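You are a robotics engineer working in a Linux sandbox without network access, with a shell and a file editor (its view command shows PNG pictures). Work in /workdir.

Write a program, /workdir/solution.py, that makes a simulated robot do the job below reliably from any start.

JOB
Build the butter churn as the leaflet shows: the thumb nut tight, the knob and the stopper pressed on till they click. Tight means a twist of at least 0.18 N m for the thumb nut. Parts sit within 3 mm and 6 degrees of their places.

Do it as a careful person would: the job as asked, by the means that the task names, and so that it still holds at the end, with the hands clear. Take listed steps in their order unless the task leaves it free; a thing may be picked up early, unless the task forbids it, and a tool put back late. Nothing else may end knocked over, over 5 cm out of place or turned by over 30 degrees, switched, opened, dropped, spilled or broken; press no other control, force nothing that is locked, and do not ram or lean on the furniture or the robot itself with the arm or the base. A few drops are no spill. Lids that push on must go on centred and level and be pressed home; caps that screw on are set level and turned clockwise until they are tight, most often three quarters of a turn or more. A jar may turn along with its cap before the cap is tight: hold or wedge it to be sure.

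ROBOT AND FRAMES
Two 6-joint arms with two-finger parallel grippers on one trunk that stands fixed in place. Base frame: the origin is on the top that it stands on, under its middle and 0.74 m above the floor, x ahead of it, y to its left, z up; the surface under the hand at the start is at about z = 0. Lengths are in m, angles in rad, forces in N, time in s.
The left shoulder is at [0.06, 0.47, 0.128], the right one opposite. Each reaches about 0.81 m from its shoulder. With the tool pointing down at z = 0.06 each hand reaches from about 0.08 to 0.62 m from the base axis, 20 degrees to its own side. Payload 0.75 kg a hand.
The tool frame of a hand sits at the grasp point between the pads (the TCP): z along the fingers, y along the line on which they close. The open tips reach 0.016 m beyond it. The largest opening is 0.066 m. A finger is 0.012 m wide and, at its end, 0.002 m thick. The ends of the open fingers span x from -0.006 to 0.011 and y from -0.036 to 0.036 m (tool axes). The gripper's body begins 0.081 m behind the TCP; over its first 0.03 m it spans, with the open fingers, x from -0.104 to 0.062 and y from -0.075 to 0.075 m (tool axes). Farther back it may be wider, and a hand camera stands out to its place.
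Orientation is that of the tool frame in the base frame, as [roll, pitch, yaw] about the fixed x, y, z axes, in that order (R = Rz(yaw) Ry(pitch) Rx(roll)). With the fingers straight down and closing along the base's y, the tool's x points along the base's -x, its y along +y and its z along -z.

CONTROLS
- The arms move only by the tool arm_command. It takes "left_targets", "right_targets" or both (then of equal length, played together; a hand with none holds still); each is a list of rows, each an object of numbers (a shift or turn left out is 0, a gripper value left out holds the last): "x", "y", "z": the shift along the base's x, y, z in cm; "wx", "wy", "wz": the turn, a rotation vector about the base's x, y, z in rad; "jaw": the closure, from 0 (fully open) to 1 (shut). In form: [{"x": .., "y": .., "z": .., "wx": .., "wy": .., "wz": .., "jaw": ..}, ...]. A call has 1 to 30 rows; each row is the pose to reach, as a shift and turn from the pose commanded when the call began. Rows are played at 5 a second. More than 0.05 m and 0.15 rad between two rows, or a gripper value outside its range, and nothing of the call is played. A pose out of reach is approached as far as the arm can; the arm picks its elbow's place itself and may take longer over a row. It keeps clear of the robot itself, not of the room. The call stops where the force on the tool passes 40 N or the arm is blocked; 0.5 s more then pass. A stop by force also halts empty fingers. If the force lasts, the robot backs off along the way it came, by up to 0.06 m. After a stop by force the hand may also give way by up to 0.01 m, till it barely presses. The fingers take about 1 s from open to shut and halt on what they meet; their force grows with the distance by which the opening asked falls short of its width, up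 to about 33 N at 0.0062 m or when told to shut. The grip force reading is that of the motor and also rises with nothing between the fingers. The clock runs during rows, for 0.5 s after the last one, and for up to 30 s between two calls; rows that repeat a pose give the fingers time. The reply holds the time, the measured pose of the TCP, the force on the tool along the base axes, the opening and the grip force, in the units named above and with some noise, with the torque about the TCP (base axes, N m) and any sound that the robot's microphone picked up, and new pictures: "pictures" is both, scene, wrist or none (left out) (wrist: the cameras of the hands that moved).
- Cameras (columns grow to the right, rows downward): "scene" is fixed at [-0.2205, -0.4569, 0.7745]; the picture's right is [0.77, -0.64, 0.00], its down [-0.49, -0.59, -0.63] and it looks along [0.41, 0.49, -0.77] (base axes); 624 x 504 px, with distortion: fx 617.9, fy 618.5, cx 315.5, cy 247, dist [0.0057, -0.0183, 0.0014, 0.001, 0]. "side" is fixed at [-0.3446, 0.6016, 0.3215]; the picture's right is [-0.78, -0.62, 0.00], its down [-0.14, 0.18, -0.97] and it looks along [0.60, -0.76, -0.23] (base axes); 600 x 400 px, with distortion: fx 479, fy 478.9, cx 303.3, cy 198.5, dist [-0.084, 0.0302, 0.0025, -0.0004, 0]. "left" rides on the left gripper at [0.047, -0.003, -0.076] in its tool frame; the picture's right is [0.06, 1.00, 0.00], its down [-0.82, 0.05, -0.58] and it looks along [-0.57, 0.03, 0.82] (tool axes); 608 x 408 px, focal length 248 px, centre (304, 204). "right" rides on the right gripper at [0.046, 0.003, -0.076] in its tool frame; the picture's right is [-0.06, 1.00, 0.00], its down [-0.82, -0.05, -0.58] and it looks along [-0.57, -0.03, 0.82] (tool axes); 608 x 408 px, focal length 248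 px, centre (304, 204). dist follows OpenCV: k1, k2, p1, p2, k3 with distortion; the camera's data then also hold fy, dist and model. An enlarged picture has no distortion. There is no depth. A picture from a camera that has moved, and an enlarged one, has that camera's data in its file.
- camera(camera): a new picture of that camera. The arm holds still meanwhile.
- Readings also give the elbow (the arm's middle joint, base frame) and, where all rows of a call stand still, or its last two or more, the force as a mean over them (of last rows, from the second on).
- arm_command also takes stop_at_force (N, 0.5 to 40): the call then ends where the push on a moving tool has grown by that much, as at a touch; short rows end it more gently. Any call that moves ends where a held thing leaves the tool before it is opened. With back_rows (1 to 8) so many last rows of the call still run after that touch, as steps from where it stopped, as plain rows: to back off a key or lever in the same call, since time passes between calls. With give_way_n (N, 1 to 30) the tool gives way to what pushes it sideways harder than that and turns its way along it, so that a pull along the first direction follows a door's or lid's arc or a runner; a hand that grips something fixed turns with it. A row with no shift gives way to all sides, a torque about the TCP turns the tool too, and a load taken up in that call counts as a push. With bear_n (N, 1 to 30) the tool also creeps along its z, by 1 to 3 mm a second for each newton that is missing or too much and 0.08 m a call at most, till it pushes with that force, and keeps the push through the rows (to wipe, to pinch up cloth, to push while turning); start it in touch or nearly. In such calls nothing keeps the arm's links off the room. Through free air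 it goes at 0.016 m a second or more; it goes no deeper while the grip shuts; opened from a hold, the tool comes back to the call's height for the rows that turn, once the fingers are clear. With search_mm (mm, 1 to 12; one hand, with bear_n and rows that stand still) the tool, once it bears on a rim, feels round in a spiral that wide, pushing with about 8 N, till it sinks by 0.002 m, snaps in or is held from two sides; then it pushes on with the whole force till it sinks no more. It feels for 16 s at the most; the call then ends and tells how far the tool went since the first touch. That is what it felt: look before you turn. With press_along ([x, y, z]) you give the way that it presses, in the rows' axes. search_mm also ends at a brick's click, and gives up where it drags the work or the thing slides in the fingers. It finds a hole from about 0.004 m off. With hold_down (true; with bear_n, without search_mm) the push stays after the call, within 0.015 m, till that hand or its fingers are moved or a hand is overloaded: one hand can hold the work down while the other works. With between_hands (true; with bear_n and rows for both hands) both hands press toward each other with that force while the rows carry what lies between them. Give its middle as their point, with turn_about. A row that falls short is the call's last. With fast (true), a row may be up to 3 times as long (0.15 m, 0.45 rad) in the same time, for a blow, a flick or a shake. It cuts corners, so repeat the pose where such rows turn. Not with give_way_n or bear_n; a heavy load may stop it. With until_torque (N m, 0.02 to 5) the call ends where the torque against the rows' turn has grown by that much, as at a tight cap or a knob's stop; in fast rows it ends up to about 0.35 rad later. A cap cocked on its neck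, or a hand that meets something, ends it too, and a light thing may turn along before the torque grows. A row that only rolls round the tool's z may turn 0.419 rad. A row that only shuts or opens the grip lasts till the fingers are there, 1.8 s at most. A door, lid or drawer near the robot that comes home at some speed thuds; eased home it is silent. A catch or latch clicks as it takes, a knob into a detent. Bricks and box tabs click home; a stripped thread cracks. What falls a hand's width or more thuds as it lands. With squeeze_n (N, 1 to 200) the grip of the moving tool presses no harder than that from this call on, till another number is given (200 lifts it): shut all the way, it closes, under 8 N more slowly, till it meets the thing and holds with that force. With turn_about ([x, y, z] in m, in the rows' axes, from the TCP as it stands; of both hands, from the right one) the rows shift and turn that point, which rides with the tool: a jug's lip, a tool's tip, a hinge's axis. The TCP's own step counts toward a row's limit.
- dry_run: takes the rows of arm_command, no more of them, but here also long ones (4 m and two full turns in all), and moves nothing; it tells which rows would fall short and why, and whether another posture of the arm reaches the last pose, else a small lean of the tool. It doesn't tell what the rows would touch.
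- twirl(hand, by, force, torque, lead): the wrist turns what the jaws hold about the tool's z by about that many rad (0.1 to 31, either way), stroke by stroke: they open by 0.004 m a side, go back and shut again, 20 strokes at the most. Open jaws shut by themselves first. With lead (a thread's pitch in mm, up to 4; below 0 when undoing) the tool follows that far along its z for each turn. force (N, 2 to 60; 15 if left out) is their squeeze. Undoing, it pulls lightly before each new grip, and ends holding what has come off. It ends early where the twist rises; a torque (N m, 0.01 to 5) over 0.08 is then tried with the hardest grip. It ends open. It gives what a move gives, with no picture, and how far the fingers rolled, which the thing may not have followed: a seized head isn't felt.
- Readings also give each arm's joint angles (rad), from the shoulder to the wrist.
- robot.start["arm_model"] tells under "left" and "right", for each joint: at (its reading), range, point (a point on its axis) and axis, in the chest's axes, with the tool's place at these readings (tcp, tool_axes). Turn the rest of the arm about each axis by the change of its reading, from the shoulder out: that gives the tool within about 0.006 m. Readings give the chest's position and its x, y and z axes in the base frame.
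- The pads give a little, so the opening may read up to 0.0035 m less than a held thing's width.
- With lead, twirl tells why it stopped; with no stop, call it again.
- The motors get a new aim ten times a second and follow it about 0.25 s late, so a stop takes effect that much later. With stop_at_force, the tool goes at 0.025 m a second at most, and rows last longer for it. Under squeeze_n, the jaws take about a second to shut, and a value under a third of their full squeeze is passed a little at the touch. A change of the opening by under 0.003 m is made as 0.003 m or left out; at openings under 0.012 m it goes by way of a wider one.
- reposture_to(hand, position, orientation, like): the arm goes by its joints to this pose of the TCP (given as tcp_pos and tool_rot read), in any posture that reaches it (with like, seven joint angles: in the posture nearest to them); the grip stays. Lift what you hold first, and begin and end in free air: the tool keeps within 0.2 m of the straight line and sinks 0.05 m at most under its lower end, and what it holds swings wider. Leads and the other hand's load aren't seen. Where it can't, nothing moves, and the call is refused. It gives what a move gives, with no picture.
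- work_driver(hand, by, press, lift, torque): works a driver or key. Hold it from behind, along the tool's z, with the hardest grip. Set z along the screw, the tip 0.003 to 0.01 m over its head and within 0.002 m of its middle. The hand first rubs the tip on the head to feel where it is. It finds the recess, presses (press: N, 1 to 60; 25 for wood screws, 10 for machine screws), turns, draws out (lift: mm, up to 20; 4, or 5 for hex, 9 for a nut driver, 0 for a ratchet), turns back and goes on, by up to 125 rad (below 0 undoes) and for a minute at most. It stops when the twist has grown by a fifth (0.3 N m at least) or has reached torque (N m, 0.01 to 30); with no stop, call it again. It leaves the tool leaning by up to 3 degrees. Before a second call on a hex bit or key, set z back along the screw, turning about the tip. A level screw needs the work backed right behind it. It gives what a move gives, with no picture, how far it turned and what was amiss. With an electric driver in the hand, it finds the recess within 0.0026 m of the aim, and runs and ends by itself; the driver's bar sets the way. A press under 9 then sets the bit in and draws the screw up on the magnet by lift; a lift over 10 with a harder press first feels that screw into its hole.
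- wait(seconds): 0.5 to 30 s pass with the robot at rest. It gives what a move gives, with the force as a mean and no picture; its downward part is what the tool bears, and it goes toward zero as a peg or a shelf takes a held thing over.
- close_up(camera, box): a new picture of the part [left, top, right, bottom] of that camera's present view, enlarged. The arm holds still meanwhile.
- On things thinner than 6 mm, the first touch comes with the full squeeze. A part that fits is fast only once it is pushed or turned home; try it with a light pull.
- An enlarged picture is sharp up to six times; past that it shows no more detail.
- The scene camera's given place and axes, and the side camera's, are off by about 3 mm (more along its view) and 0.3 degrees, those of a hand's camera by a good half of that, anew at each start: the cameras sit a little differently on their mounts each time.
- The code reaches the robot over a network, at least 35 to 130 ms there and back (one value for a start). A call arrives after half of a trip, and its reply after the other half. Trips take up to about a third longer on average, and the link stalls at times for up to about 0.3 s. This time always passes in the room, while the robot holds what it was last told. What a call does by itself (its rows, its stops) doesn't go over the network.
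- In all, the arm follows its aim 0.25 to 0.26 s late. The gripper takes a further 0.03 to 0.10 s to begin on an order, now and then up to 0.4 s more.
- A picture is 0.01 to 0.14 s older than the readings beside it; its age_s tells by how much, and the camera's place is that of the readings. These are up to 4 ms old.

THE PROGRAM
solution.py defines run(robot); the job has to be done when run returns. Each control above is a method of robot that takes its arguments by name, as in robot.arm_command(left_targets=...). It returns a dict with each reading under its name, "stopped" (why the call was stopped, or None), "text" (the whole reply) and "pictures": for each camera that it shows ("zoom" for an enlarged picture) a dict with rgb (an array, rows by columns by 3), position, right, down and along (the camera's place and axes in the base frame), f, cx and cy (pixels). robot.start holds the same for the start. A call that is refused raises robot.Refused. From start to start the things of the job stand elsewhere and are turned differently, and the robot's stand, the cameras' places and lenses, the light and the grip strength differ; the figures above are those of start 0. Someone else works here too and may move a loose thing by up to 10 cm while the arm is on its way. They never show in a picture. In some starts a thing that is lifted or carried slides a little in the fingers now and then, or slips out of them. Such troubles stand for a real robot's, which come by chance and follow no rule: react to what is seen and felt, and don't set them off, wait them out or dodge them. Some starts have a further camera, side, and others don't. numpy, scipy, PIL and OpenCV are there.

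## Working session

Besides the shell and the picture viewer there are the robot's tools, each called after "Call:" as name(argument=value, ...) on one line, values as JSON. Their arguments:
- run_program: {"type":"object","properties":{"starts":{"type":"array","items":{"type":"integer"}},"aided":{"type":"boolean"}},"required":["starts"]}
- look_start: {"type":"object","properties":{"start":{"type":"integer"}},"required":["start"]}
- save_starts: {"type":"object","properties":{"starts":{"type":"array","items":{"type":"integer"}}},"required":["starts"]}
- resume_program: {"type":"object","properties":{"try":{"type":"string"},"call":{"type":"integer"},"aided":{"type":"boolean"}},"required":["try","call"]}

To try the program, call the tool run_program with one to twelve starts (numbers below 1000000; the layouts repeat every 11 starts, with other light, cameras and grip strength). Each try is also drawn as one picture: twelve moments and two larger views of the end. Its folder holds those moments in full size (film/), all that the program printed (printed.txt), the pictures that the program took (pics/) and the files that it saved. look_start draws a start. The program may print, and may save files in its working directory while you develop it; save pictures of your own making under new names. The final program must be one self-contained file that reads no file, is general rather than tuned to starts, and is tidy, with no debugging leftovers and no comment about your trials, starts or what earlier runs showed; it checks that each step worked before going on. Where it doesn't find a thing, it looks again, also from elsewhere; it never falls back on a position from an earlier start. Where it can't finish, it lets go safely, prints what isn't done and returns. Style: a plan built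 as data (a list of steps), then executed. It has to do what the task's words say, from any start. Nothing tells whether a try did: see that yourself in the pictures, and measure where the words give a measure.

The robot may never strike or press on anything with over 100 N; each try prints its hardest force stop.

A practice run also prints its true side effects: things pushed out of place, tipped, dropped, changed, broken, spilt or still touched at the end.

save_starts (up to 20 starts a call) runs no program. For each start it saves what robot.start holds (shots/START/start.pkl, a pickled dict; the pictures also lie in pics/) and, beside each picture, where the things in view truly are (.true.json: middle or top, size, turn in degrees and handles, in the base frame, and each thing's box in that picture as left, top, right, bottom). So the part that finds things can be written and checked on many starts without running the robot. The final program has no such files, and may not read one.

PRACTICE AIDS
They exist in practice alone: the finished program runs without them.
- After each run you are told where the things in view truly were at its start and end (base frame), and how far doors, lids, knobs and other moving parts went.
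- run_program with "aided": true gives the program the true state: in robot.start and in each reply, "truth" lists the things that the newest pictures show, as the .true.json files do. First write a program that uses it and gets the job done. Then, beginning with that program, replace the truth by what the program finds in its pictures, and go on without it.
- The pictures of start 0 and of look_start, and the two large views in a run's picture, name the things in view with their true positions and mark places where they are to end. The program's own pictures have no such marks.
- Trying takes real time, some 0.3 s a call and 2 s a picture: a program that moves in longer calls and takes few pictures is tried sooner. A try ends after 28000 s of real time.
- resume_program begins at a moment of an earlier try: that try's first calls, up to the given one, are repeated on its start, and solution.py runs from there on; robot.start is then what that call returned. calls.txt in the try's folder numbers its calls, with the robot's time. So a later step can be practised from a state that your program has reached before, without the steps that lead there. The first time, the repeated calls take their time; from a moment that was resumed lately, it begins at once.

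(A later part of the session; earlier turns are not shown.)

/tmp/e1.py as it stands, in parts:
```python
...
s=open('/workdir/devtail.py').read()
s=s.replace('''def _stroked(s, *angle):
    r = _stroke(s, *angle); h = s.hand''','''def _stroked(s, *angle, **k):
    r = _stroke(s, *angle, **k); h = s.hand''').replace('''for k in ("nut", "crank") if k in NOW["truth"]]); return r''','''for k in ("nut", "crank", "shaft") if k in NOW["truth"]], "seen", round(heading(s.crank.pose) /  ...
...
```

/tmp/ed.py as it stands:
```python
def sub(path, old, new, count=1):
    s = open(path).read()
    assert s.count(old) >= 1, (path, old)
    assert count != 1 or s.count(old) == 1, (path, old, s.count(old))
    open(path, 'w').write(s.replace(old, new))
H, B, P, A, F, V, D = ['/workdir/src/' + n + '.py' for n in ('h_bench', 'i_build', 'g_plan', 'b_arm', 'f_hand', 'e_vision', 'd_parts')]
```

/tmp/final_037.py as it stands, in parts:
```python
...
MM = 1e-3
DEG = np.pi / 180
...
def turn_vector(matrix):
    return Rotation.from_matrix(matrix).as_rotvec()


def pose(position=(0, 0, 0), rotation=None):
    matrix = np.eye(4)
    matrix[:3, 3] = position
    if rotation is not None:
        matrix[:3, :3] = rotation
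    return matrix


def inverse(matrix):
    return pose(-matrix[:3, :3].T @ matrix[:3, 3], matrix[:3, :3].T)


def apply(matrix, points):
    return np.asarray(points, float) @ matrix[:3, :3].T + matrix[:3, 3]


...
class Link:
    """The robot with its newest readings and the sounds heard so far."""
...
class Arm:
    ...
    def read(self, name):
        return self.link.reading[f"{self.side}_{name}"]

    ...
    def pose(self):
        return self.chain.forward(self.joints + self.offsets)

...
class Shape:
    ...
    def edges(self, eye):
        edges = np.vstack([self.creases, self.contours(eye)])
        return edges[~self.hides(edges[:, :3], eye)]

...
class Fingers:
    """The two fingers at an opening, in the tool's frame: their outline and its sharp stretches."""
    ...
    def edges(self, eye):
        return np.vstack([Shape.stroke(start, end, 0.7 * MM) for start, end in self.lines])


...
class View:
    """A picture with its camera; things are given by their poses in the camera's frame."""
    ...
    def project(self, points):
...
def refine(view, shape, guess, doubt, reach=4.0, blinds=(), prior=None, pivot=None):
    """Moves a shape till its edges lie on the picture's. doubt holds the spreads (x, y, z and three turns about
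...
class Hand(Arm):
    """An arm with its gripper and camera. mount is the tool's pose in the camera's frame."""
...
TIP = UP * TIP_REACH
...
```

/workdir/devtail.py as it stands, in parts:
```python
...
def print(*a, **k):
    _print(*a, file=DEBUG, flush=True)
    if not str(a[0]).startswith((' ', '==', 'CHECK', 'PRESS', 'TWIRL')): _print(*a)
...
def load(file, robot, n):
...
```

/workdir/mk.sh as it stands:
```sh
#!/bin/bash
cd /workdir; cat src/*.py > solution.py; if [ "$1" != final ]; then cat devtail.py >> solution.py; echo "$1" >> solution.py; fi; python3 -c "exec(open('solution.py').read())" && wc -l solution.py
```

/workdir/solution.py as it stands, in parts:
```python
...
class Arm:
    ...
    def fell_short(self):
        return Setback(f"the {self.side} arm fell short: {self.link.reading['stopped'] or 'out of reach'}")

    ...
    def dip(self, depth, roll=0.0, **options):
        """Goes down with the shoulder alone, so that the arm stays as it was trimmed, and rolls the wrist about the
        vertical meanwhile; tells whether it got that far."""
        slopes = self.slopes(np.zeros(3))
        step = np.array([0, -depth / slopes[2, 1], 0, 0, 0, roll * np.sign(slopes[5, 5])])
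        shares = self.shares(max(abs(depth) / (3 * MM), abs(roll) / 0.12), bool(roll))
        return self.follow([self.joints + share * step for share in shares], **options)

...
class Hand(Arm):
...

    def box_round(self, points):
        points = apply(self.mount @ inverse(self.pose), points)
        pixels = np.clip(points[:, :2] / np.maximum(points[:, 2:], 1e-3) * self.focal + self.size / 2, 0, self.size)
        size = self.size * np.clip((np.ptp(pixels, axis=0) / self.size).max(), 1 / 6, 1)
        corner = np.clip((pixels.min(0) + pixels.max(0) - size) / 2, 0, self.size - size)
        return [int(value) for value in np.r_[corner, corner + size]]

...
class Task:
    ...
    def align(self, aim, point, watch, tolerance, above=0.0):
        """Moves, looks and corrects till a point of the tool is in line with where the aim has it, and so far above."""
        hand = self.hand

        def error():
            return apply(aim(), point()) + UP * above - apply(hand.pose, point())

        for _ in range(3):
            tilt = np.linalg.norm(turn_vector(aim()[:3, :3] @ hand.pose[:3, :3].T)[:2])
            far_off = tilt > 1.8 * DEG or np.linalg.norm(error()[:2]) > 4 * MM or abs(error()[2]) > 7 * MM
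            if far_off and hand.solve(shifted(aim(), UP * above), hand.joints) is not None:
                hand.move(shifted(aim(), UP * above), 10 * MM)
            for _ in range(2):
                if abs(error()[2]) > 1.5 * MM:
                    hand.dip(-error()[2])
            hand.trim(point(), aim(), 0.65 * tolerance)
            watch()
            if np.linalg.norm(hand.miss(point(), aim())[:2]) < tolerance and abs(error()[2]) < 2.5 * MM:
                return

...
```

```bash
cd /workdir; cat src/e_vision.py; grep -n "class Fingers" -A45 src/c_shapes.py; ls shots | tr '\n' ' '; ls runs/039_start1609/pics | head -8
```

```text
# ---------------------------------------------------------------- pictures

class View:
    """A picture with its camera; things are given by their poses in the camera's frame."""

    def __init__(self, picture):
        self.rgb = picture["rgb"]
        axes = np.stack([picture["right"], picture["down"], picture["along"]], 1)
        self.given = pose(picture["position"], Rotation.from_matrix(axes).as_matrix())
        self.focal = np.array([picture["f"], picture.get("fy", picture["f"])])
        self.centre = np.array([picture["cx"], picture["cy"]]) - 0.5
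        self.distortion = np.array(picture.get("dist", np.zeros(5)), float)
        self.size = np.array(self.rgb.shape[1::-1])
        self.free = np.ones(self.rgb.shape[:2], np.uint8)
        self.image = 16 * np.sqrt(self.rgb.astype(np.float32) + 4)
        self.tensor = gradient_tensor(self.image, 0.9)
        self.layer_sets = {}
        self.faint = max(0.7, 2.0 * float(np.sqrt(np.median(self.tensor[..., 0] + self.tensor[..., 2]))))

    def project(self, points):
        flat = points[..., :2] / np.maximum(points[..., 2:], 1e-3)
        if self.distortion.any():
            k1, k2, p1, p2, k3 = self.distortion[:5]
            x, y = np.clip(flat[..., 0], -1.5, 1.5), np.clip(flat[..., 1], -1.5, 1.5)
            r2 = x * x + y * y
            radial = 1 + r2 * (k1 + r2 * (k2 + r2 * k3))
            flat = np.stack([x * radial + 2 * p1 * x * y + p2 * (r2 + 2 * x * x),
                             y * radial + p1 * (r2 + 2 * y * y) + 2 * p2 * x * y], -1)
        return flat * self.focal + self.centre

    def cover(self, outlines):
        """Leaves out what lies behind these outlines."""
        polygons = [np.round(self.project(outline)).astype(np.int32) for outline in outlines]
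        for polygon in polygons:
            cv2.fillPoly(self.free, [polygon], 0)
        cv2.polylines(self.free, polygons, True, 0, int(4 + self.focal[0] / 120))

    def shows(self, pixels):
        inside = ((pixels > 2) & (pixels < self.size - 3)).all(-1)
        cells = np.clip(np.round(pixels), 0, self.size - 1).astype(int)
        return inside & (self.free[cells[..., 1], cells[..., 0]] > 0)

    def sample(self, layer, pixels):
        pixels = pixels.astype(np.float32)
        return cv2.remap(layer, pixels[..., 0], pixels[..., 1], cv2.INTER_LINEAR, borderMode=cv2.BORDER_REPLICATE)

    def edge_strength(self, pixels, normals):
        """The contrast across lines with these normals, less the contrast along them."""
        xx, xy, yy = np.moveaxis(self.sample(self.tensor, pixels), -1, 0)
        across = normals[..., 0] ** 2 * xx + 2 * normals[..., 0] * normals[..., 1] * xy + normals[..., 1] ** 2 * yy
        return np.sqrt(np.maximum(across - 3 * (xx + yy - across), 0))

    def layers(self, size):
        """For each of 18 directions, the clearest edge across it in a square round each pixel, with a border."""
        if size not in self.layer_sets:
            layers = []
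            for strength in directed_strengths(self.tensor):
                layer = np.where(self.free > 0, strength / (strength + 2 * self.faint), np.float32(0.25))
                layers.append(np.pad(cv2.dilate(layer, np.ones((size, size), np.uint8)), 1, constant_values=0.25))
            self.layer_sets[size] = np.array(layers)
        return self.layer_sets[size]


def directed_strengths(tensor):
    xx, xy, yy = np.moveaxis(tensor, -1, 0)
    for angle in np.arange(18) * 10 * DEG:
        across = np.float32(np.cos(angle) ** 2 * xx + np.sin(2 * angle) * xy + np.sin(angle) ** 2 * yy)
        yield np.sqrt(np.maximum(across - 3 * (xx + yy - across), 0))


def gradient_tensor(image, blur):
    smooth = cv2.GaussianBlur(image, (0, 0), blur)
    dx, dy = (cv2.Scharr(smooth, cv2.CV_32F, *order) / 32 for order in ((1, 0), (0, 1)))
    return np.stack([(dx * dx).mean(-1), (dx * dy).mean(-1), (dy * dy).mean(-1)], -1)


def visible_edges(shape, placed, blinds=(), edges=None):
    """The edges of a shape, or those given, that the camera can see past the blinds, a list of (shape, pose, anchor).
    A blind with an anchor goes along as the shape's face moves from there."""
    edges = shape.edges(inverse(placed)[:3, 3]) if edges is None else edges
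    for blind, where, anchor in blinds:
        where = where if anchor is None else shifted(where, apply(placed, shape.face) - anchor)
        if len(edges):
            edges = edges[~blind.hides(apply(inverse(where) @ placed, edges[:, :3]), inverse(where)[:3, 3])]
    return edges


def trace(view, edges, placed):
    """Pixels and normals of the edges in a view, and which of them it shows."""
    points = apply(placed, edges[:, :3])
    pixels = view.project(points)
    along = view.project(points + 1e-4 * edges[:, 3:] @ placed[:3, :3].T) - pixels
    length = np.linalg.norm(along, axis=1) * points[:, 2] / view.focal[0] / 1e-4
    return pixels, unit(along[:, ::-1] * [1, -1]), view.shows(pixels) & (length > 0.15) & (points[:, 2] > 0.01)


def edge_matches(view, edges, placed, pivot, reach):
    """For each edge point the picture's edges along its normal, and how it moves with the pose's six freedoms."""
    pixels, normals, shown = trace(view, edges, placed)
    pixels, normals, points = pixels[shown], normals[shown], edges[shown, :3]
    if len(points) < 8:
        return None
    offsets = np.arange(-np.ceil(reach), np.ceil(reach) + 0.1, 0.5)
    probes = pixels[:, None] + offsets[:, None] * normals[:, None]
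    strength = view.edge_strength(probes, normals[:, None]) * view.shows(probes)
    before, middle, after = strength[:, :-2], strength[:, 1:-1], strength[:, 2:]
    peaks = np.where((middle > before) & (middle >= after), middle, 0)
    peaks *= peaks > 0.25 * cv2.dilate(peaks, np.ones((1, 9), np.uint8))
    best = np.argsort(-peaks, 1)[:, :5]
    places = offsets[1:-1] + 0.25 * (before - after) / np.minimum(before - 2 * middle + after, -1e-6)
    peaks, places = np.take_along_axis(peaks, best, 1), np.take_along_axis(places, best, 1)
    moves = [np.tile(axis, (len(points), 1)) for axis in np.eye(3)] + [np.cross(axis, points - pivot) for axis in np.eye(3)]
    slopes = [((view.project(apply(placed, points + 1e-5 * move)) - pixels) * normals).sum(1) / 1e-5 for move in moves]
    return np.where(peaks > 0, places, 0), peaks ** 2 / (peaks ** 2 + view.faint ** 2), np.stack(slopes, 1)


class Fit:
    """A pose, the share of the shape's edges in view that the picture bears out, their number, and their share of all."""

    def __init__(self, placed, score=0.0, count=0, share=0.0):
        self.pose, self.score, self.count, self.share = placed, score, count, share


def refine(view, shape, guess, doubt, reach=4.0, blinds=(), prior=None, pivot=None):
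    """Moves a shape till its edges lie on the picture's. doubt holds the spreads (x, y, z and three turns about
    the pivot) by which it may differ from the prior pose; reach is how many pixels off the guess may be."""
    prior = guess if prior is None else prior
    pivot = shape.face if pivot is None else pivot
    stiffness = np.diag(1 / np.square(doubt))
    millimetre = MM * view.focal[0] / max(apply(guess, pivot)[2], 0.02)
    finest = max(0.7, 0.1 * millimetre)
    placed = guess
    for lap, spreads in enumerate((np.geomspace(max(reach / 2, 1.7 * finest), 1.7 * finest, 8),
                                   finest * np.array([1.7, 1.4, 1.2, 1.2]), [finest] * 4)):
        if lap < 2:
            edges = visible_edges(shape, placed, blinds)
        matches = edge_matches(view, edges, placed, pivot, 2.5 * spreads[0] + 1)
        if matches is None:
            return Fit(guess)
        places, strengths, slopes = matches
        back = inverse(placed) @ prior
        pull = np.r_[apply(back, pivot) - pivot, turn_vector(back[:3, :3])]
        step = np.zeros(6)
        for spread in spreads:
            weights = strengths * np.exp(-0.5 * ((places - (slopes @ step)[:, None]) / spread) ** 2)
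            score = float(weights.max(1).mean())
            weights *= strengths / (weights.sum(1, keepdims=True) + 0.15)
            weights *= min(1.0, 80 / len(places)) / (spread ** 2 + (0.25 * millimetre) ** 2)
            step = np.linalg.solve(slopes.T @ (weights.sum(1)[:, None] * slopes) + stiffness,
                                   slopes.T @ (weights * places).sum(1) + stiffness @ pull)
        placed = placed @ pose(pivot + step[:3], turn(step[3:])) @ pose(-pivot)
    return Fit(placed, score, len(places), len(places) / len(edges))


def face_matches(view, shape, guess, span, slack, keep):
    """Looks over the plane of a shape's face for its circles and colour, up to span from the guess and slack
    nearer or farther; gives the likeliest poses."""
    middle, radius = apply(guess, shape.face), shape.face_radii[0]
    distance = np.linalg.norm(middle)
    cell = max(min(radius / 22, 0.8 * MM), 0.7 * distance / view.focal[0], span / 280)
    steps = int(slack / distance * radius / cell + 0.5)
    scales = 1 + np.arange(-steps, steps + 1) * cell / radius
    border, half = int(radius * scales[-1] / cell) + 2, int(span / cell)
    ticks = np.arange(-half - border, half + border + 1) * cell
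    pixels = view.project(apply(guess, np.stack([*np.meshgrid(ticks, ticks), np.zeros((len(ticks),) * 2)], -1) + shape.face))
    image = view.sample(cv2.GaussianBlur(view.image, (0, 0), max(0.3, 0.4 * cell * view.focal[0] / distance)), pixels)
    shown = cv2.erode(np.float32(view.shows(pixels)), np.ones((3, 3), np.uint8))
    width = 2 * half + 1
    scores = np.zeros((len(scales), width, width), np.float32)
    for angle, strength in zip(np.arange(18) * 10 * DEG, directed_strengths(gradient_tensor(image, 0.8))):
        layer = np.float32(shown * strength / (strength + 2.5 * view.faint) + 0.12 * (1 - shown))
        spokes = np.outer(np.r_[shape.face_radii, -shape.face_radii], [np.cos(angle), np.sin(angle)]) / cell
        for score, scale in zip(scores, scales):
            for column, row in np.round(spokes * scale).astype(int) + border:
                score += layer[row:row + width, column:column + width]
    band = np.zeros((2 * border + 1,) * 2, np.float32)
    cv2.circle(band, (border, border), int(0.8 * radius / cell), 1.0, 1)
    likeness = cv2.filter2D(shown * shape.likeness(image ** 2 / 256 - 4) + 0.5 * (1 - shown), -1, band / band.sum())
    scores *= 0.1 + likeness[border:-border, border:-border]
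    found = []
    for _ in range(keep):
        index, row, column = np.unravel_index(scores.argmax(), scores.shape)
        seen = apply(guess, shape.face + [(column - half) * cell, (row - half) * cell, 0])
        found.append((shifted(guess, seen / scales[index] - middle), shifted(guess, seen - middle)))
        gap = 3 if span < 30 * MM else int(min(radius, 8 * MM) / cell)
        scores[:, max(row - gap, 0):row + gap + 1, max(column - gap, 0):column + gap + 1] = 0
    return found


def slide(view, shape, placed, span, spin, blinds, keep, hinge=None):
    """Shifts a shape sideways, or tips it about a hinge, and turns it about its axis; gives the best fits."""
    scale = view.focal[0] / max(apply(placed, UP * shape.height)[2], 0.03)
    step = max(min(span / 12, 1.5 * MM), 1.5 / scale, 0.25 * MM)
    layers = view.layers(2 * int(step * scale / 2) + 1)
    ticks = np.arange(-int(span / step), int(span / step) + 1) * step
    shifts = np.stack([*np.meshgrid(ticks, ticks), np.zeros((len(ticks),) * 2)], -1).reshape(-1, 3) @ placed[:3, :3].T
    notch = np.clip(1.3 * step / shape.radius, 1.5 * DEG, 5 * DEG)
    notches = int(min(spin, shape.period / 2) / notch + 0.5) if shape.period else 0
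    angles = np.arange(-notches, notches + 1) * notch
    scores = np.zeros((len(angles), len(shifts)))
    for index, angle in enumerate(angles):
        if index % 7 == 0:
            edges = visible_edges(shape, spun(placed, angles[index:index + 7].mean()), blinds)
            edges = edges[::1 + len(edges) // 400]
        _, normals, shown = trace(view, edges, spun(placed, angle))
        levers = 1.0 if hinge is None else (edges[shown, 2, None, None] - hinge[2]) / (shape.face - hinge)[2]
        pixels = view.project(apply(spun(placed, angle), edges[shown, :3])[:, None] + levers * shifts)
        cells = np.clip(pixels + 1.5, 0, view.size + 1).astype(int)
        bins = np.round(np.arctan2(normals[shown, 1], normals[shown, 0]) / (10 * DEG)).astype(int) % 18
        scores[index] = layers[bins[:, None], cells[..., 1], cells[..., 0]].sum(0) / (shown.sum() + 10)
    scores = scores.reshape(len(angles), len(ticks), len(ticks))
    found = []
    for _ in range(keep):
        index, row, column = np.unravel_index(scores.argmax(), scores.shape)
        shift = shifts[row * len(ticks) + column]
        moved = shifted(placed, shift) if hinge is None else tipped(placed, hinge, shape.face, shift)
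        found.append(Fit(spun(moved, angles[index]), scores.max()))
        scores[np.abs(angles - angles[index]) < 4.5 * notch, max(row - 2, 0):row + 3, max(column - 2, 0):column + 3] = 0
    return found


def edge_search(view, shape, guess, span, blinds, keep):
    """Slides a shape over a wide area, tile by tile; gives the likeliest poses."""
    tiles = int(np.ceil(span / (30 * MM)))
    ticks = (2 * np.arange(tiles) + 1 - tiles) * span / tiles
    fits = [fit for x in ticks for y in ticks for fit in slide(view, shape, guess @ pose([x, y, 0]), span / tiles, 0, blinds, 2)]
    return [fit.pose for fit in sorted(fits, key=lambda fit: -fit.score)[:keep]]


def hole_support(view, shape, placed, blinds):
    """How many points of the rims of a shape's hole the picture bears out, beyond those that it would by chance."""
    rims = shape.creases[shape.in_prism(shape.creases[:, :3], *shape.holes[0], 0.15 * MM)]
    rims = visible_edges(shape, placed, [*blinds, (shape, placed, None)], rims)
    matches = edge_matches(view, rims, placed, shape.face, 3) if len(rims) else None
    return 0.0 if matches is None else (matches[1].max(1) - 0.3).sum()


def colour_share(view, shape, placed):
    """How much of what shows of a shape's face has its colour."""
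    pixels = view.project(apply(placed, np.c_[disc(0.8 * shape.face_radii[0]), np.zeros(24)] + shape.face))
    shown = view.shows(pixels)
    return shape.likeness(view.sample(view.rgb, pixels[None]))[0, shown].sum() / max(shown.sum(), 6)


def locate(view, shape, guess, span, slack, tilt, spin=0.0, blinds=(), keep=3, hinge=None):
    """Fits of a shape up to span beside the guess, slack above or below it, tilt and spin away, the best first."""
    if span <= 8 * MM:
        starts = [(fit.pose, guess) for fit in slide(view, shape, guess, span, spin, blinds, keep, hinge) + [Fit(guess)]]
    else:
        if len(shape.face_radii):
            starts = [pair for pair in face_matches(view, shape, guess, span, slack, keep) if colour_share(view, shape, pair[0]) > 0.4]
        else:
            starts = [(start, start) for start in edge_search(view, shape, guess, span, blinds, keep)]
        if shape.period:
            starts = [(slide(view, shape, start, 1.5 * MM, spin, blinds, 1)[0].pose, prior) for start, prior in starts]
    doubt = [span / 2, span / 2, slack / 2, tilt, tilt, np.clip(spin / 2, 0.005, 0.1)]
    lever = 0.5 * shape.height * tilt + slack * shape.radius / guess[2, 3]
    fits = [refine(view, shape, start, doubt, 4 + view.focal[0] * lever / start[2, 3], blinds, pose(prior[:3, 3], start[:3, :3]))
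            for start, prior in starts]
    return sorted(fits, key=lambda fit: -fit.score)
0 1 10 11 12 13 14 15 16 17 18 19 2 3 4 5 6 7 8 9 000_left.json
000_left.png
000_right.json
000_right.png
000_scene.json
000_scene.png
000_side.json
000_side.png
```

Call:
save_starts(starts=[1609,1606,1504])

```text
shots/1609: start.pkl, pics/000_scene.true.json, pics/000_right.true.json, pics/000_left.true.json, pics/000_side.true.json
shots/1606: start.pkl, pics/000_scene.true.json, pics/000_right.true.json, pics/000_left.true.json, pics/000_side.true.json
shots/1504: start.pkl, pics/000_scene.true.json, pics/000_right.true.json, pics/000_left.true.json, pics/000_side.true.json
```

```bash
cd /workdir; grep -n "Fingers" src/*.py; grep -n "class Fingers" -A40 src/*.py | cut -d- -f3- ; cat > /tmp/mount1.py <<'E'
import pickle, glob, numpy as np, cv2
exec(open('/tmp/final_037.py').read())
np.set_printoptions(suppress=True, precision=2)
class R: pass
for d in sorted(glob.glob('shots/*'), key=lambda s:int(s.split('/')[1])):
    r=R(); r.start=pickle.load(open(d+'/start.pkl','rb'))
    l=Link(r); out=[]
    for side in ('left','right'):
        h=Hand(l,side); v=View(r.start['pictures'][side])
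        f=refine(v, Fingers(h.opening), h.given_mount, [2*MM]*3+[0.004]*3,16)
        D=inverse(h.given_mount)@h.mount
        out.append(f"{side} {(apply(D,TIP)-TIP)/MM} {turn_vector(D[:3,:3])/DEG} {f.score:.2f}/{f.count}")
    print(d,*out)
E
python3 /tmp/mount1.py
```

```text
src/a_head.py:84:    """Fingers down, turned about the vertical, leant about the line on which they close and swayed along it."""
src/d_parts.py:35:class Fingers:
src/f_hand.py:64:        self.mount = refine(view, Fingers(self.opening), self.given_mount, [2 * MM] * 3 + [0.004] * 3, 16).pose
src/f_hand.py:86:        view.cover([apply(self.mount, outline) for outline in Fingers(self.opening).outlines])
src/d_parts.py:35:class Fingers:
    """The two fingers at an opening, in the tool's frame: their outline and its sharp stretches."""

    OUTLINE = np.array([(8.3, 0, 16), (-1.3, 0, 16), (-30, 7, -72), (0, 90, -80), (23, 60, -40), (23, 30, -40),
                        (16.5, 21, -26), (8.3, 1.8, 16)]) * MM
    LINES = np.array([[(8.3, 0, 15.9), (-1.3, 0, 15.9)], [(-1.3, 0, 16), (-22.8, 5.3, -50)],
                      [(8.3, 1.8, 16), (14.5, 15.7, -15)]]) * MM
    face = np.zeros(3)

    def __init__(self, opening):
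        self.outlines = [(self.OUTLINE + [0, opening / 2, 0]) * [1, side, 1] for side in (1, -1)]
        self.lines = np.vstack([(self.LINES + [0, opening / 2, 0]) * [1, side, 1] for side in (1, -1)])

    def edges(self, eye):
        return np.vstack([Shape.stroke(start, end, 0.7 * MM) for start, end in self.lines])
shots/0 left [-0.53 -1.56  3.46] [-0.04 -0.05  0.18] 0.92/324 right [-1.76  0.07 -0.8 ] [-0.05  0.07 -0.08] 0.95/324
shots/1 left [ 2.01 -0.87 -1.48] [0.17 0.01 0.06] 0.94/324 right [-2.2  -0.99 -1.06] [ 0.08 -0.13 -0.02] 0.96/324
shots/2 left [ 1.08  2.76 -1.94] [ 0.01  0.02 -0.18] 0.98/324 right [ 0.62  1.32 -0.78] [-0.06  0.04 -0.06] 0.96/324
shots/3 left [0.43 0.87 1.69] [-0.08 -0.01  0.09] 0.97/324 right [-2.32 -0.05  2.52] [-0.15 -0.11 -0.05] 0.96/324
shots/4 left [-2.5   0.05  1.81] [ 0.07 -0.01  0.14] 0.97/324 right [ 0.26  1.32 -0.88] [-0.22 -0.04  0.06] 0.94/324
shots/5 left [ 1.1   1.47 -1.31] [-0.07 -0.05 -0.04] 0.91/324 right [-1.16 -0.71  0.87] [ 0.13 -0.04 -0.08] 0.97/324
shots/6 left [ 0.47  0.49 -1.01] [0.08 0.06 0.08] 0.90/324 right [ 3.44 -0.69  0.59] [-0.17  0.12  0.13] 0.96/324
shots/7 left [ 0.05 -0.61 -0.48] [ 0.14 -0.04  0.05] 0.97/324 right [-0.85 -1.42  0.37] [ 0.04 -0.07  0.07] 0.94/324
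shots/8 left [1.52 1.15 0.36] [-0.12 -0.01  0.07] 0.97/324 right [ 0.31 -0.59 -1.42] [-0.06 -0.06  0.05] 0.97/324
shots/9 left [-1.73 -1.58 -0.33] [0.14 0.   0.  ] 0.97/324 right [-1.63  1.88  1.89] [ 0.04 -0.04 -0.04] 0.94/324
shots/10 left [ 0.4  -1.31 -1.39] [0.21 0.03 0.01] 0.97/324 right [ 0.48 -0.85  2.38] [ 0.03  0.02 -0.15] 0.97/324
shots/11 left [0.85 1.2  1.38] [-0.02  0.02  0.  ] 0.98/324 right [ 0.07 -0.78  0.86] [0.01 0.02 0.02] 0.97/324
shots/12 left [ 1.91 -1.61 -0.54] [0.08 0.04 0.1 ] 0.89/324 right [-0.84  0.11  0.83] [-0.11 -0.01  0.02] 0.97/324
shots/13 left [-1.64 -0.16 -0.22] [ 0.01 -0.09  0.18] 0.97/324 right [-1.07 -1.05  3.31] [-0.08  0.01  0.11] 0.93/324
shots/14 left [-2.83  0.32  2.64] [ 0.02 -0.08  0.  ] 0.98/324 right [-0.83  1.48  1.26] [-0.1  -0.06 -0.03] 0.95/324
shots/15 left [0.89 1.03 0.16] [ 0.07 -0.01  0.06] 0.98/324 right [ 1.67 -0.73  0.25] [-0.04  0.13 -0.09] 0.96/324
shots/16 left [1.4  2.08 0.02] [-0.11  0.13  0.14] 0.90/324 right [-1.9  -0.32  2.82] [-0.1   0.06 -0.19] 0.96/324
shots/17 left [1.33 0.8  1.46] [ 0.08 -0.02 -0.09] 0.90/324 right [ 0.71  0.59 -1.36] [-0.05 -0.03 -0.03] 0.95/324
shots/18 left [-1.25  0.94  2.7 ] [-0.11 -0.06  0.12] 0.97/324 right [ 0.59 -0.99  0.74] [ 0.01 -0.04 -0.05] 0.95/324
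shots/19 left [0.65 0.85 0.13] [ 0.18 -0.03 -0.03] 0.92/324 right [ 1.67  0.93 -1.64] [-0.17 -0.08  0.01] 0.94/324
shots/1504 left [-1.01 -0.89 -2.48] [ 0.2  -0.07  0.01] 0.92/324 right [ 0.75 -0.82 -1.85] [-0.02  0.05 -0.01] 0.97/324
shots/1606 left [ 1.5  -1.6   3.19] [0.01 0.06 0.16] 0.92/324 right [-0.68  1.21 -0.86] [-0.01 -0.14 -0.1 ] 0.95/324
shots/1609 left [-0.67 -0.8  -5.63] [ 0.04 -0.1  -0.87] 0.71/324 right [-1.01  1.97 -0.43] [-0.05 -0.03 -0.06] 0.91/324
```

View /workdir/runs/039_start1609/pics/000_left.png

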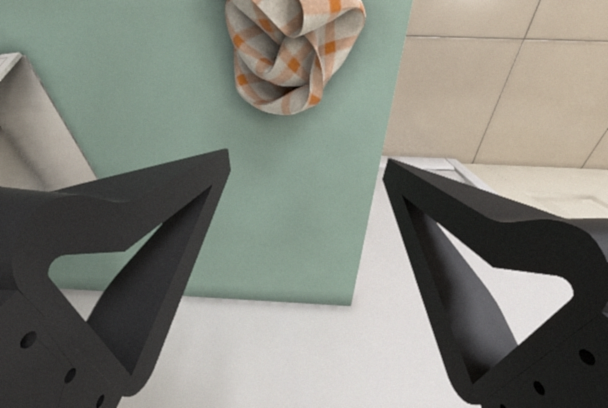

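```bash
cd /workdir; cat > /tmp/mount2.py <<'E'
import pickle, glob, numpy as np, cv2, time
exec(open('/tmp/final_037.py').read())
np.set_printoptions(suppress=True, precision=2)
class R: pass
r=R(); r.start=pickle.load(open('shots/1609/start.pkl','rb'))
l=Link(r); h=Hand(l,'left'); v=View(r.start['pictures']['left'])
fits=[]
t=time.time()
for s in itertools.product((-3,0,3),repeat=3):
    f=refine(v, Fingers(h.opening), h.given_mount@pose(np.array(s)*MM), [2*MM]*3+[0.004]*3,10, prior=h.given_mount)
    D=inverse(h.given_mount)@f.pose
    print(s,(apply(D,TIP)-TIP)/MM, turn_vector(D[:3,:3])/DEG, round(f.score,2)); fits.append(f)
print(time.time()-t)
best=max(fits,key=lambda f:f.score)
im=cv2.resize(v.rgb,None,fx=2.4,fy=2.4,interpolation=cv2.INTER_CUBIC)
for P,c in ((h.mount,(255,0,0)),(best.pose,(0,255,0))):
    for p in v.project(apply(P,Fingers(h.opening).edges(0)[:,:3])):
        cv2.circle(im,tuple(np.round((p+.5)*2.4-.5).astype(int).tolist()),1,c,-1)
cv2.imwrite('/tmp/mfit.png',im[300:,250:1300,::-1])
E
python3 /tmp/mount2.py; ls -d runs/*_start* | wc -l; cat runs/039_start1609/pics/000_left.json
```

```text
(-3, -3, -3) [-0.67 -0.79 -5.63] [ 0.04 -0.1  -0.87] 0.71
(-3, -3, 0) [-0.67 -0.8  -5.63] [ 0.03 -0.1  -0.88] 0.71
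(-3, -3, 3) [-0.67 -0.8  -5.63] [ 0.03 -0.1  -0.89] 0.72
(-3, 0, -3) [-0.67 -0.79 -5.63] [ 0.04 -0.1  -0.87] 0.71
(-3, 0, 0) [-3.7   2.35  3.59] [-0.01 -0.08  0.1 ] 0.97
(-3, 0, 3) [-3.7   2.35  3.59] [-0.01 -0.08  0.1 ] 0.97
(-3, 3, -3) [-3.7   2.35  3.58] [-0.01 -0.08  0.1 ] 0.97
(-3, 3, 0) [-3.7   2.35  3.58] [-0.   -0.08  0.1 ] 0.97
(-3, 3, 3) [-3.7   2.35  3.59] [-0.   -0.08  0.1 ] 0.97
(0, -3, -3) [-0.67 -0.79 -5.63] [ 0.04 -0.1  -0.86] 0.71
(0, -3, 0) [-0.67 -0.79 -5.63] [ 0.04 -0.1  -0.87] 0.71
(0, -3, 3) [ 0.27 -0.26 -1.12] [-0.02 -0.01  0.01] 0.59
(0, 0, -3) [-0.67 -0.79 -5.63] [ 0.04 -0.09 -0.86] 0.71
(0, 0, 0) [-0.67 -0.8  -5.63] [ 0.04 -0.1  -0.87] 0.71
(0, 0, 3) [-0.67 -0.8  -5.63] [ 0.03 -0.1  -0.88] 0.71
(0, 3, -3) [ 0.2   4.65 -5.25] [-0.15 -0.1  -0.12] 0.69
(0, 3, 0) [-3.7   2.35  3.59] [-0.01 -0.08  0.1 ] 0.97
(0, 3, 3) [-3.7   2.35  3.59] [-0.01 -0.08  0.1 ] 0.97
(3, -3, -3) [ 2.85 -1.76 -0.59] [ 0.07 -0.05 -0.01] 0.36
(3, -3, 0) [ 2.86 -1.75 -0.32] [ 0.08 -0.06 -0.01] 0.36
(3, -3, 3) [ 2.81 -1.71 -0.09] [ 0.08 -0.06 -0.02] 0.36
(3, 0, -3) [ 0.42 -0.32  0.11] [ 0.02 -0.04 -0.02] 0.57
(3, 0, 0) [ 1.04 -0.37  3.62] [ 0.07 -0.03 -0.06] 0.55
(3, 0, 3) [ 1.07 -0.38  3.88] [ 0.07 -0.05 -0.07] 0.55
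(3, 3, -3) [ 0.96  4.64 -1.66] [-0.03 -0.05 -0.07] 0.55
(3, 3, 0) [1.25 4.72 0.17] [-0.06 -0.06 -0.02] 0.54
(3, 3, 3) [1.24 4.72 0.09] [-0.06 -0.07 -0.02] 0.54
0.18671083450317383
232
{"position": [0.3498, 0.4686, 0.281], "right": [-0.059, 0.9983, -0.0009], "down": [0.82, 0.049, 0.5703], "along": [0.5693, 0.0329, -0.8215], "f": 248.2, "cx": 304.0, "cy": 204.0, "age_s": 0.034}
```

View /tmp/mfit.png

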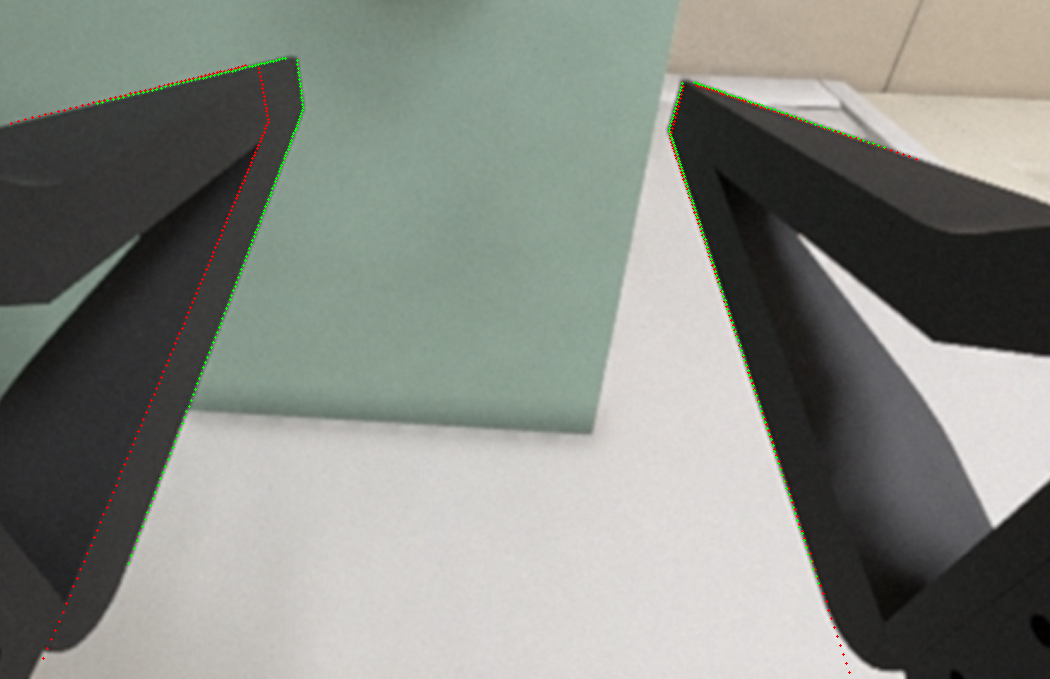

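```bash
cd /workdir; cp /tmp/src_037/* src/; python3 - <<'E'
exec(open('/tmp/ed.py').read())
sub(F, """        self.mount = refine(view, Fingers(self.opening), self.given_mount, [2 * MM] * 3 + [0.004] * 3, 16).pose
""", """        self.mount = self.find_fingers(view).pose
""")
sub(F, """    def box_round(self, points):
""", """    def find_fingers(self, view):
        \"\"\"The best fit of the fingers from a grid of guesses, as a single one may end on a finger's inner edges.\"\"\"
        fingers, doubt = Fingers(self.opening), [2 * MM] * 3 + [0.004] * 3
        guesses = [self.given_mount @ pose(shift) for shift in itertools.product(np.arange(-6, 7, 3) * MM, repeat=3)]
        return max((refine(view, fingers, guess, doubt, 10, prior=self.given_mount) for guess in guesses), key=lambda fit: fit.score)

    def box_round(self, points):
""")
sub(B, """                if abs(error()[2]) > 1.5 * MM:
                    hand.dip(-error()[2])
""", """                if abs(error()[2]) > 1.5 * MM and not hand.dip(-error()[2]) and hand.link.reading["stopped"]:
                    raise hand.fell_short()
""")
E
./mk.sh final; grep -n "^def pose" -A8 src/a_head.py
cat > /tmp/mount3.py <<'E'
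import pickle, glob, numpy as np, cv2, time, json, sys
from multiprocessing import Pool
exec(open('/workdir/solution.py').read())
np.set_printoptions(suppress=True, precision=2)
class R: pass
r=R(); r.start=pickle.load(open('shots/0/start.pkl','rb'))
l=Link(r); hands={s:Hand(l,s) for s in ('left','right')}
dirs={}
for d in sorted(glob.glob('runs/*_start*')):
    if glob.glob(d+'/pics/000_left.png'): dirs[int(d.split('start')[1])]=d
def one(a):
    n,side=a; d=dirs[n]; h=hands[side]
    p=json.load(open(f'{d}/pics/000_{side}.json')); p['rgb']=cv2.imread(f'{d}/pics/000_{side}.png')[...,::-1].copy()
    v=View(p); old=refine(v, Fingers(h.opening), h.given_mount, [2*MM]*3+[0.004]*3,16); new=h.find_fingers(v)
    return n,side,old.score,new.score,np.linalg.norm(apply(old.pose,TIP)-apply(new.pose,TIP))/MM,(apply(inverse(h.given_mount)@new.pose,TIP)-TIP)/MM
with Pool(4) as P: res=P.map(one,[(n,s) for n in dirs for s in hands])
print(len(res),'fits; lowest new scores',sorted(round(x[3],2) for x in res)[:10]); print('spread',np.std([x[5] for x in res],0),np.abs([x[5] for x in res]).max(0))
for x in res:
    if x[4]>0.3 or x[3]<0.86: print(x)
E
nproc; time OMP_NUM_THREADS=1 OPENBLAS_NUM_THREADS=1 python3 /tmp/mount3.py
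```

```text
2051 solution.py
30:def pose(position=(0, 0, 0), rotation=None):
31-    matrix = np.eye(4)
32-    matrix[:3, 3] = position
33-    if rotation is not None:
34-        matrix[:3, :3] = rotation
35-    return matrix
36-
37-
38-def inverse(matrix):
2
400 fits; lowest new scores [0.86, 0.88, 0.89, 0.89, 0.89, 0.89, 0.89, 0.89, 0.89, 0.89]
spread [1.59 1.   1.68] [4.8  3.47 5.11]
(411, 'right', 0.6453331790609732, 0.9164821365177712, np.float64(10.000610287110886), array([-1.91, -3.47,  4.24]))
(1202, 'right', 0.6935687988884915, 0.9378031888956562, np.float64(9.986622702929314), array([-3.26, -2.5 ,  3.95]))
real	2m56.973s
user	5m45.377s
sys	0m2.081s
```

```bash
cd /workdir; python3 - <<'E'
exec(open('/tmp/ed.py').read())
sub(B, """                if abs(error()[2]) > 1.5 * MM and not hand.dip(-error()[2]) and hand.link.reading["stopped"]:
                    raise hand.fell_short()
""", """                if abs(error()[2]) > 1.5 * MM:
                    hand.dip(-error()[2])
                    if hand.link.reading["stopped"]:
                        raise hand.fell_short()
""")
E
./mk.sh final; rm -rf /tmp/src_040; cp -r src /tmp/src_040; cp solution.py /tmp/final_040.py; md5sum solution.py; diff /tmp/final_037.py solution.py; python3 - <<'E'
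import pickle, numpy as np
exec(open('/workdir/solution.py').read())
class R: pass
r=R(); r.start=pickle.load(open('/workdir/shots/1609/start.pkl','rb'))
h=Hand(Link(r),'left'); print((apply(inverse(h.given_mount)@h.mount,TIP)-TIP)/MM)
E
```

```text
2053 solution.py
43457cd12558aba5047a6f6ccb5f9d8b  solution.py
850c850
<         self.mount = refine(view, Fingers(self.opening), self.given_mount, [2 * MM] * 3 + [0.004] * 3, 16).pose
---
>         self.mount = self.find_fingers(view).pose
854a855,860
>     def find_fingers(self, view):
>         """The best fit of the fingers from a grid of guesses, as a single one may end on a finger's inner edges."""
>         fingers, doubt = Fingers(self.opening), [2 * MM] * 3 + [0.004] * 3
>         guesses = [self.given_mount @ pose(shift) for shift in itertools.product(np.arange(-6, 7, 3) * MM, repeat=3)]
>         return max((refine(view, fingers, guess, doubt, 10, prior=self.given_mount) for guess in guesses), key=lambda fit: fit.score)
> 
1349a1356,1357
>                     if hand.link.reading["stopped"]:
>                         raise hand.fell_short()
[-3.70400828  2.35443661  3.589076  ]
```

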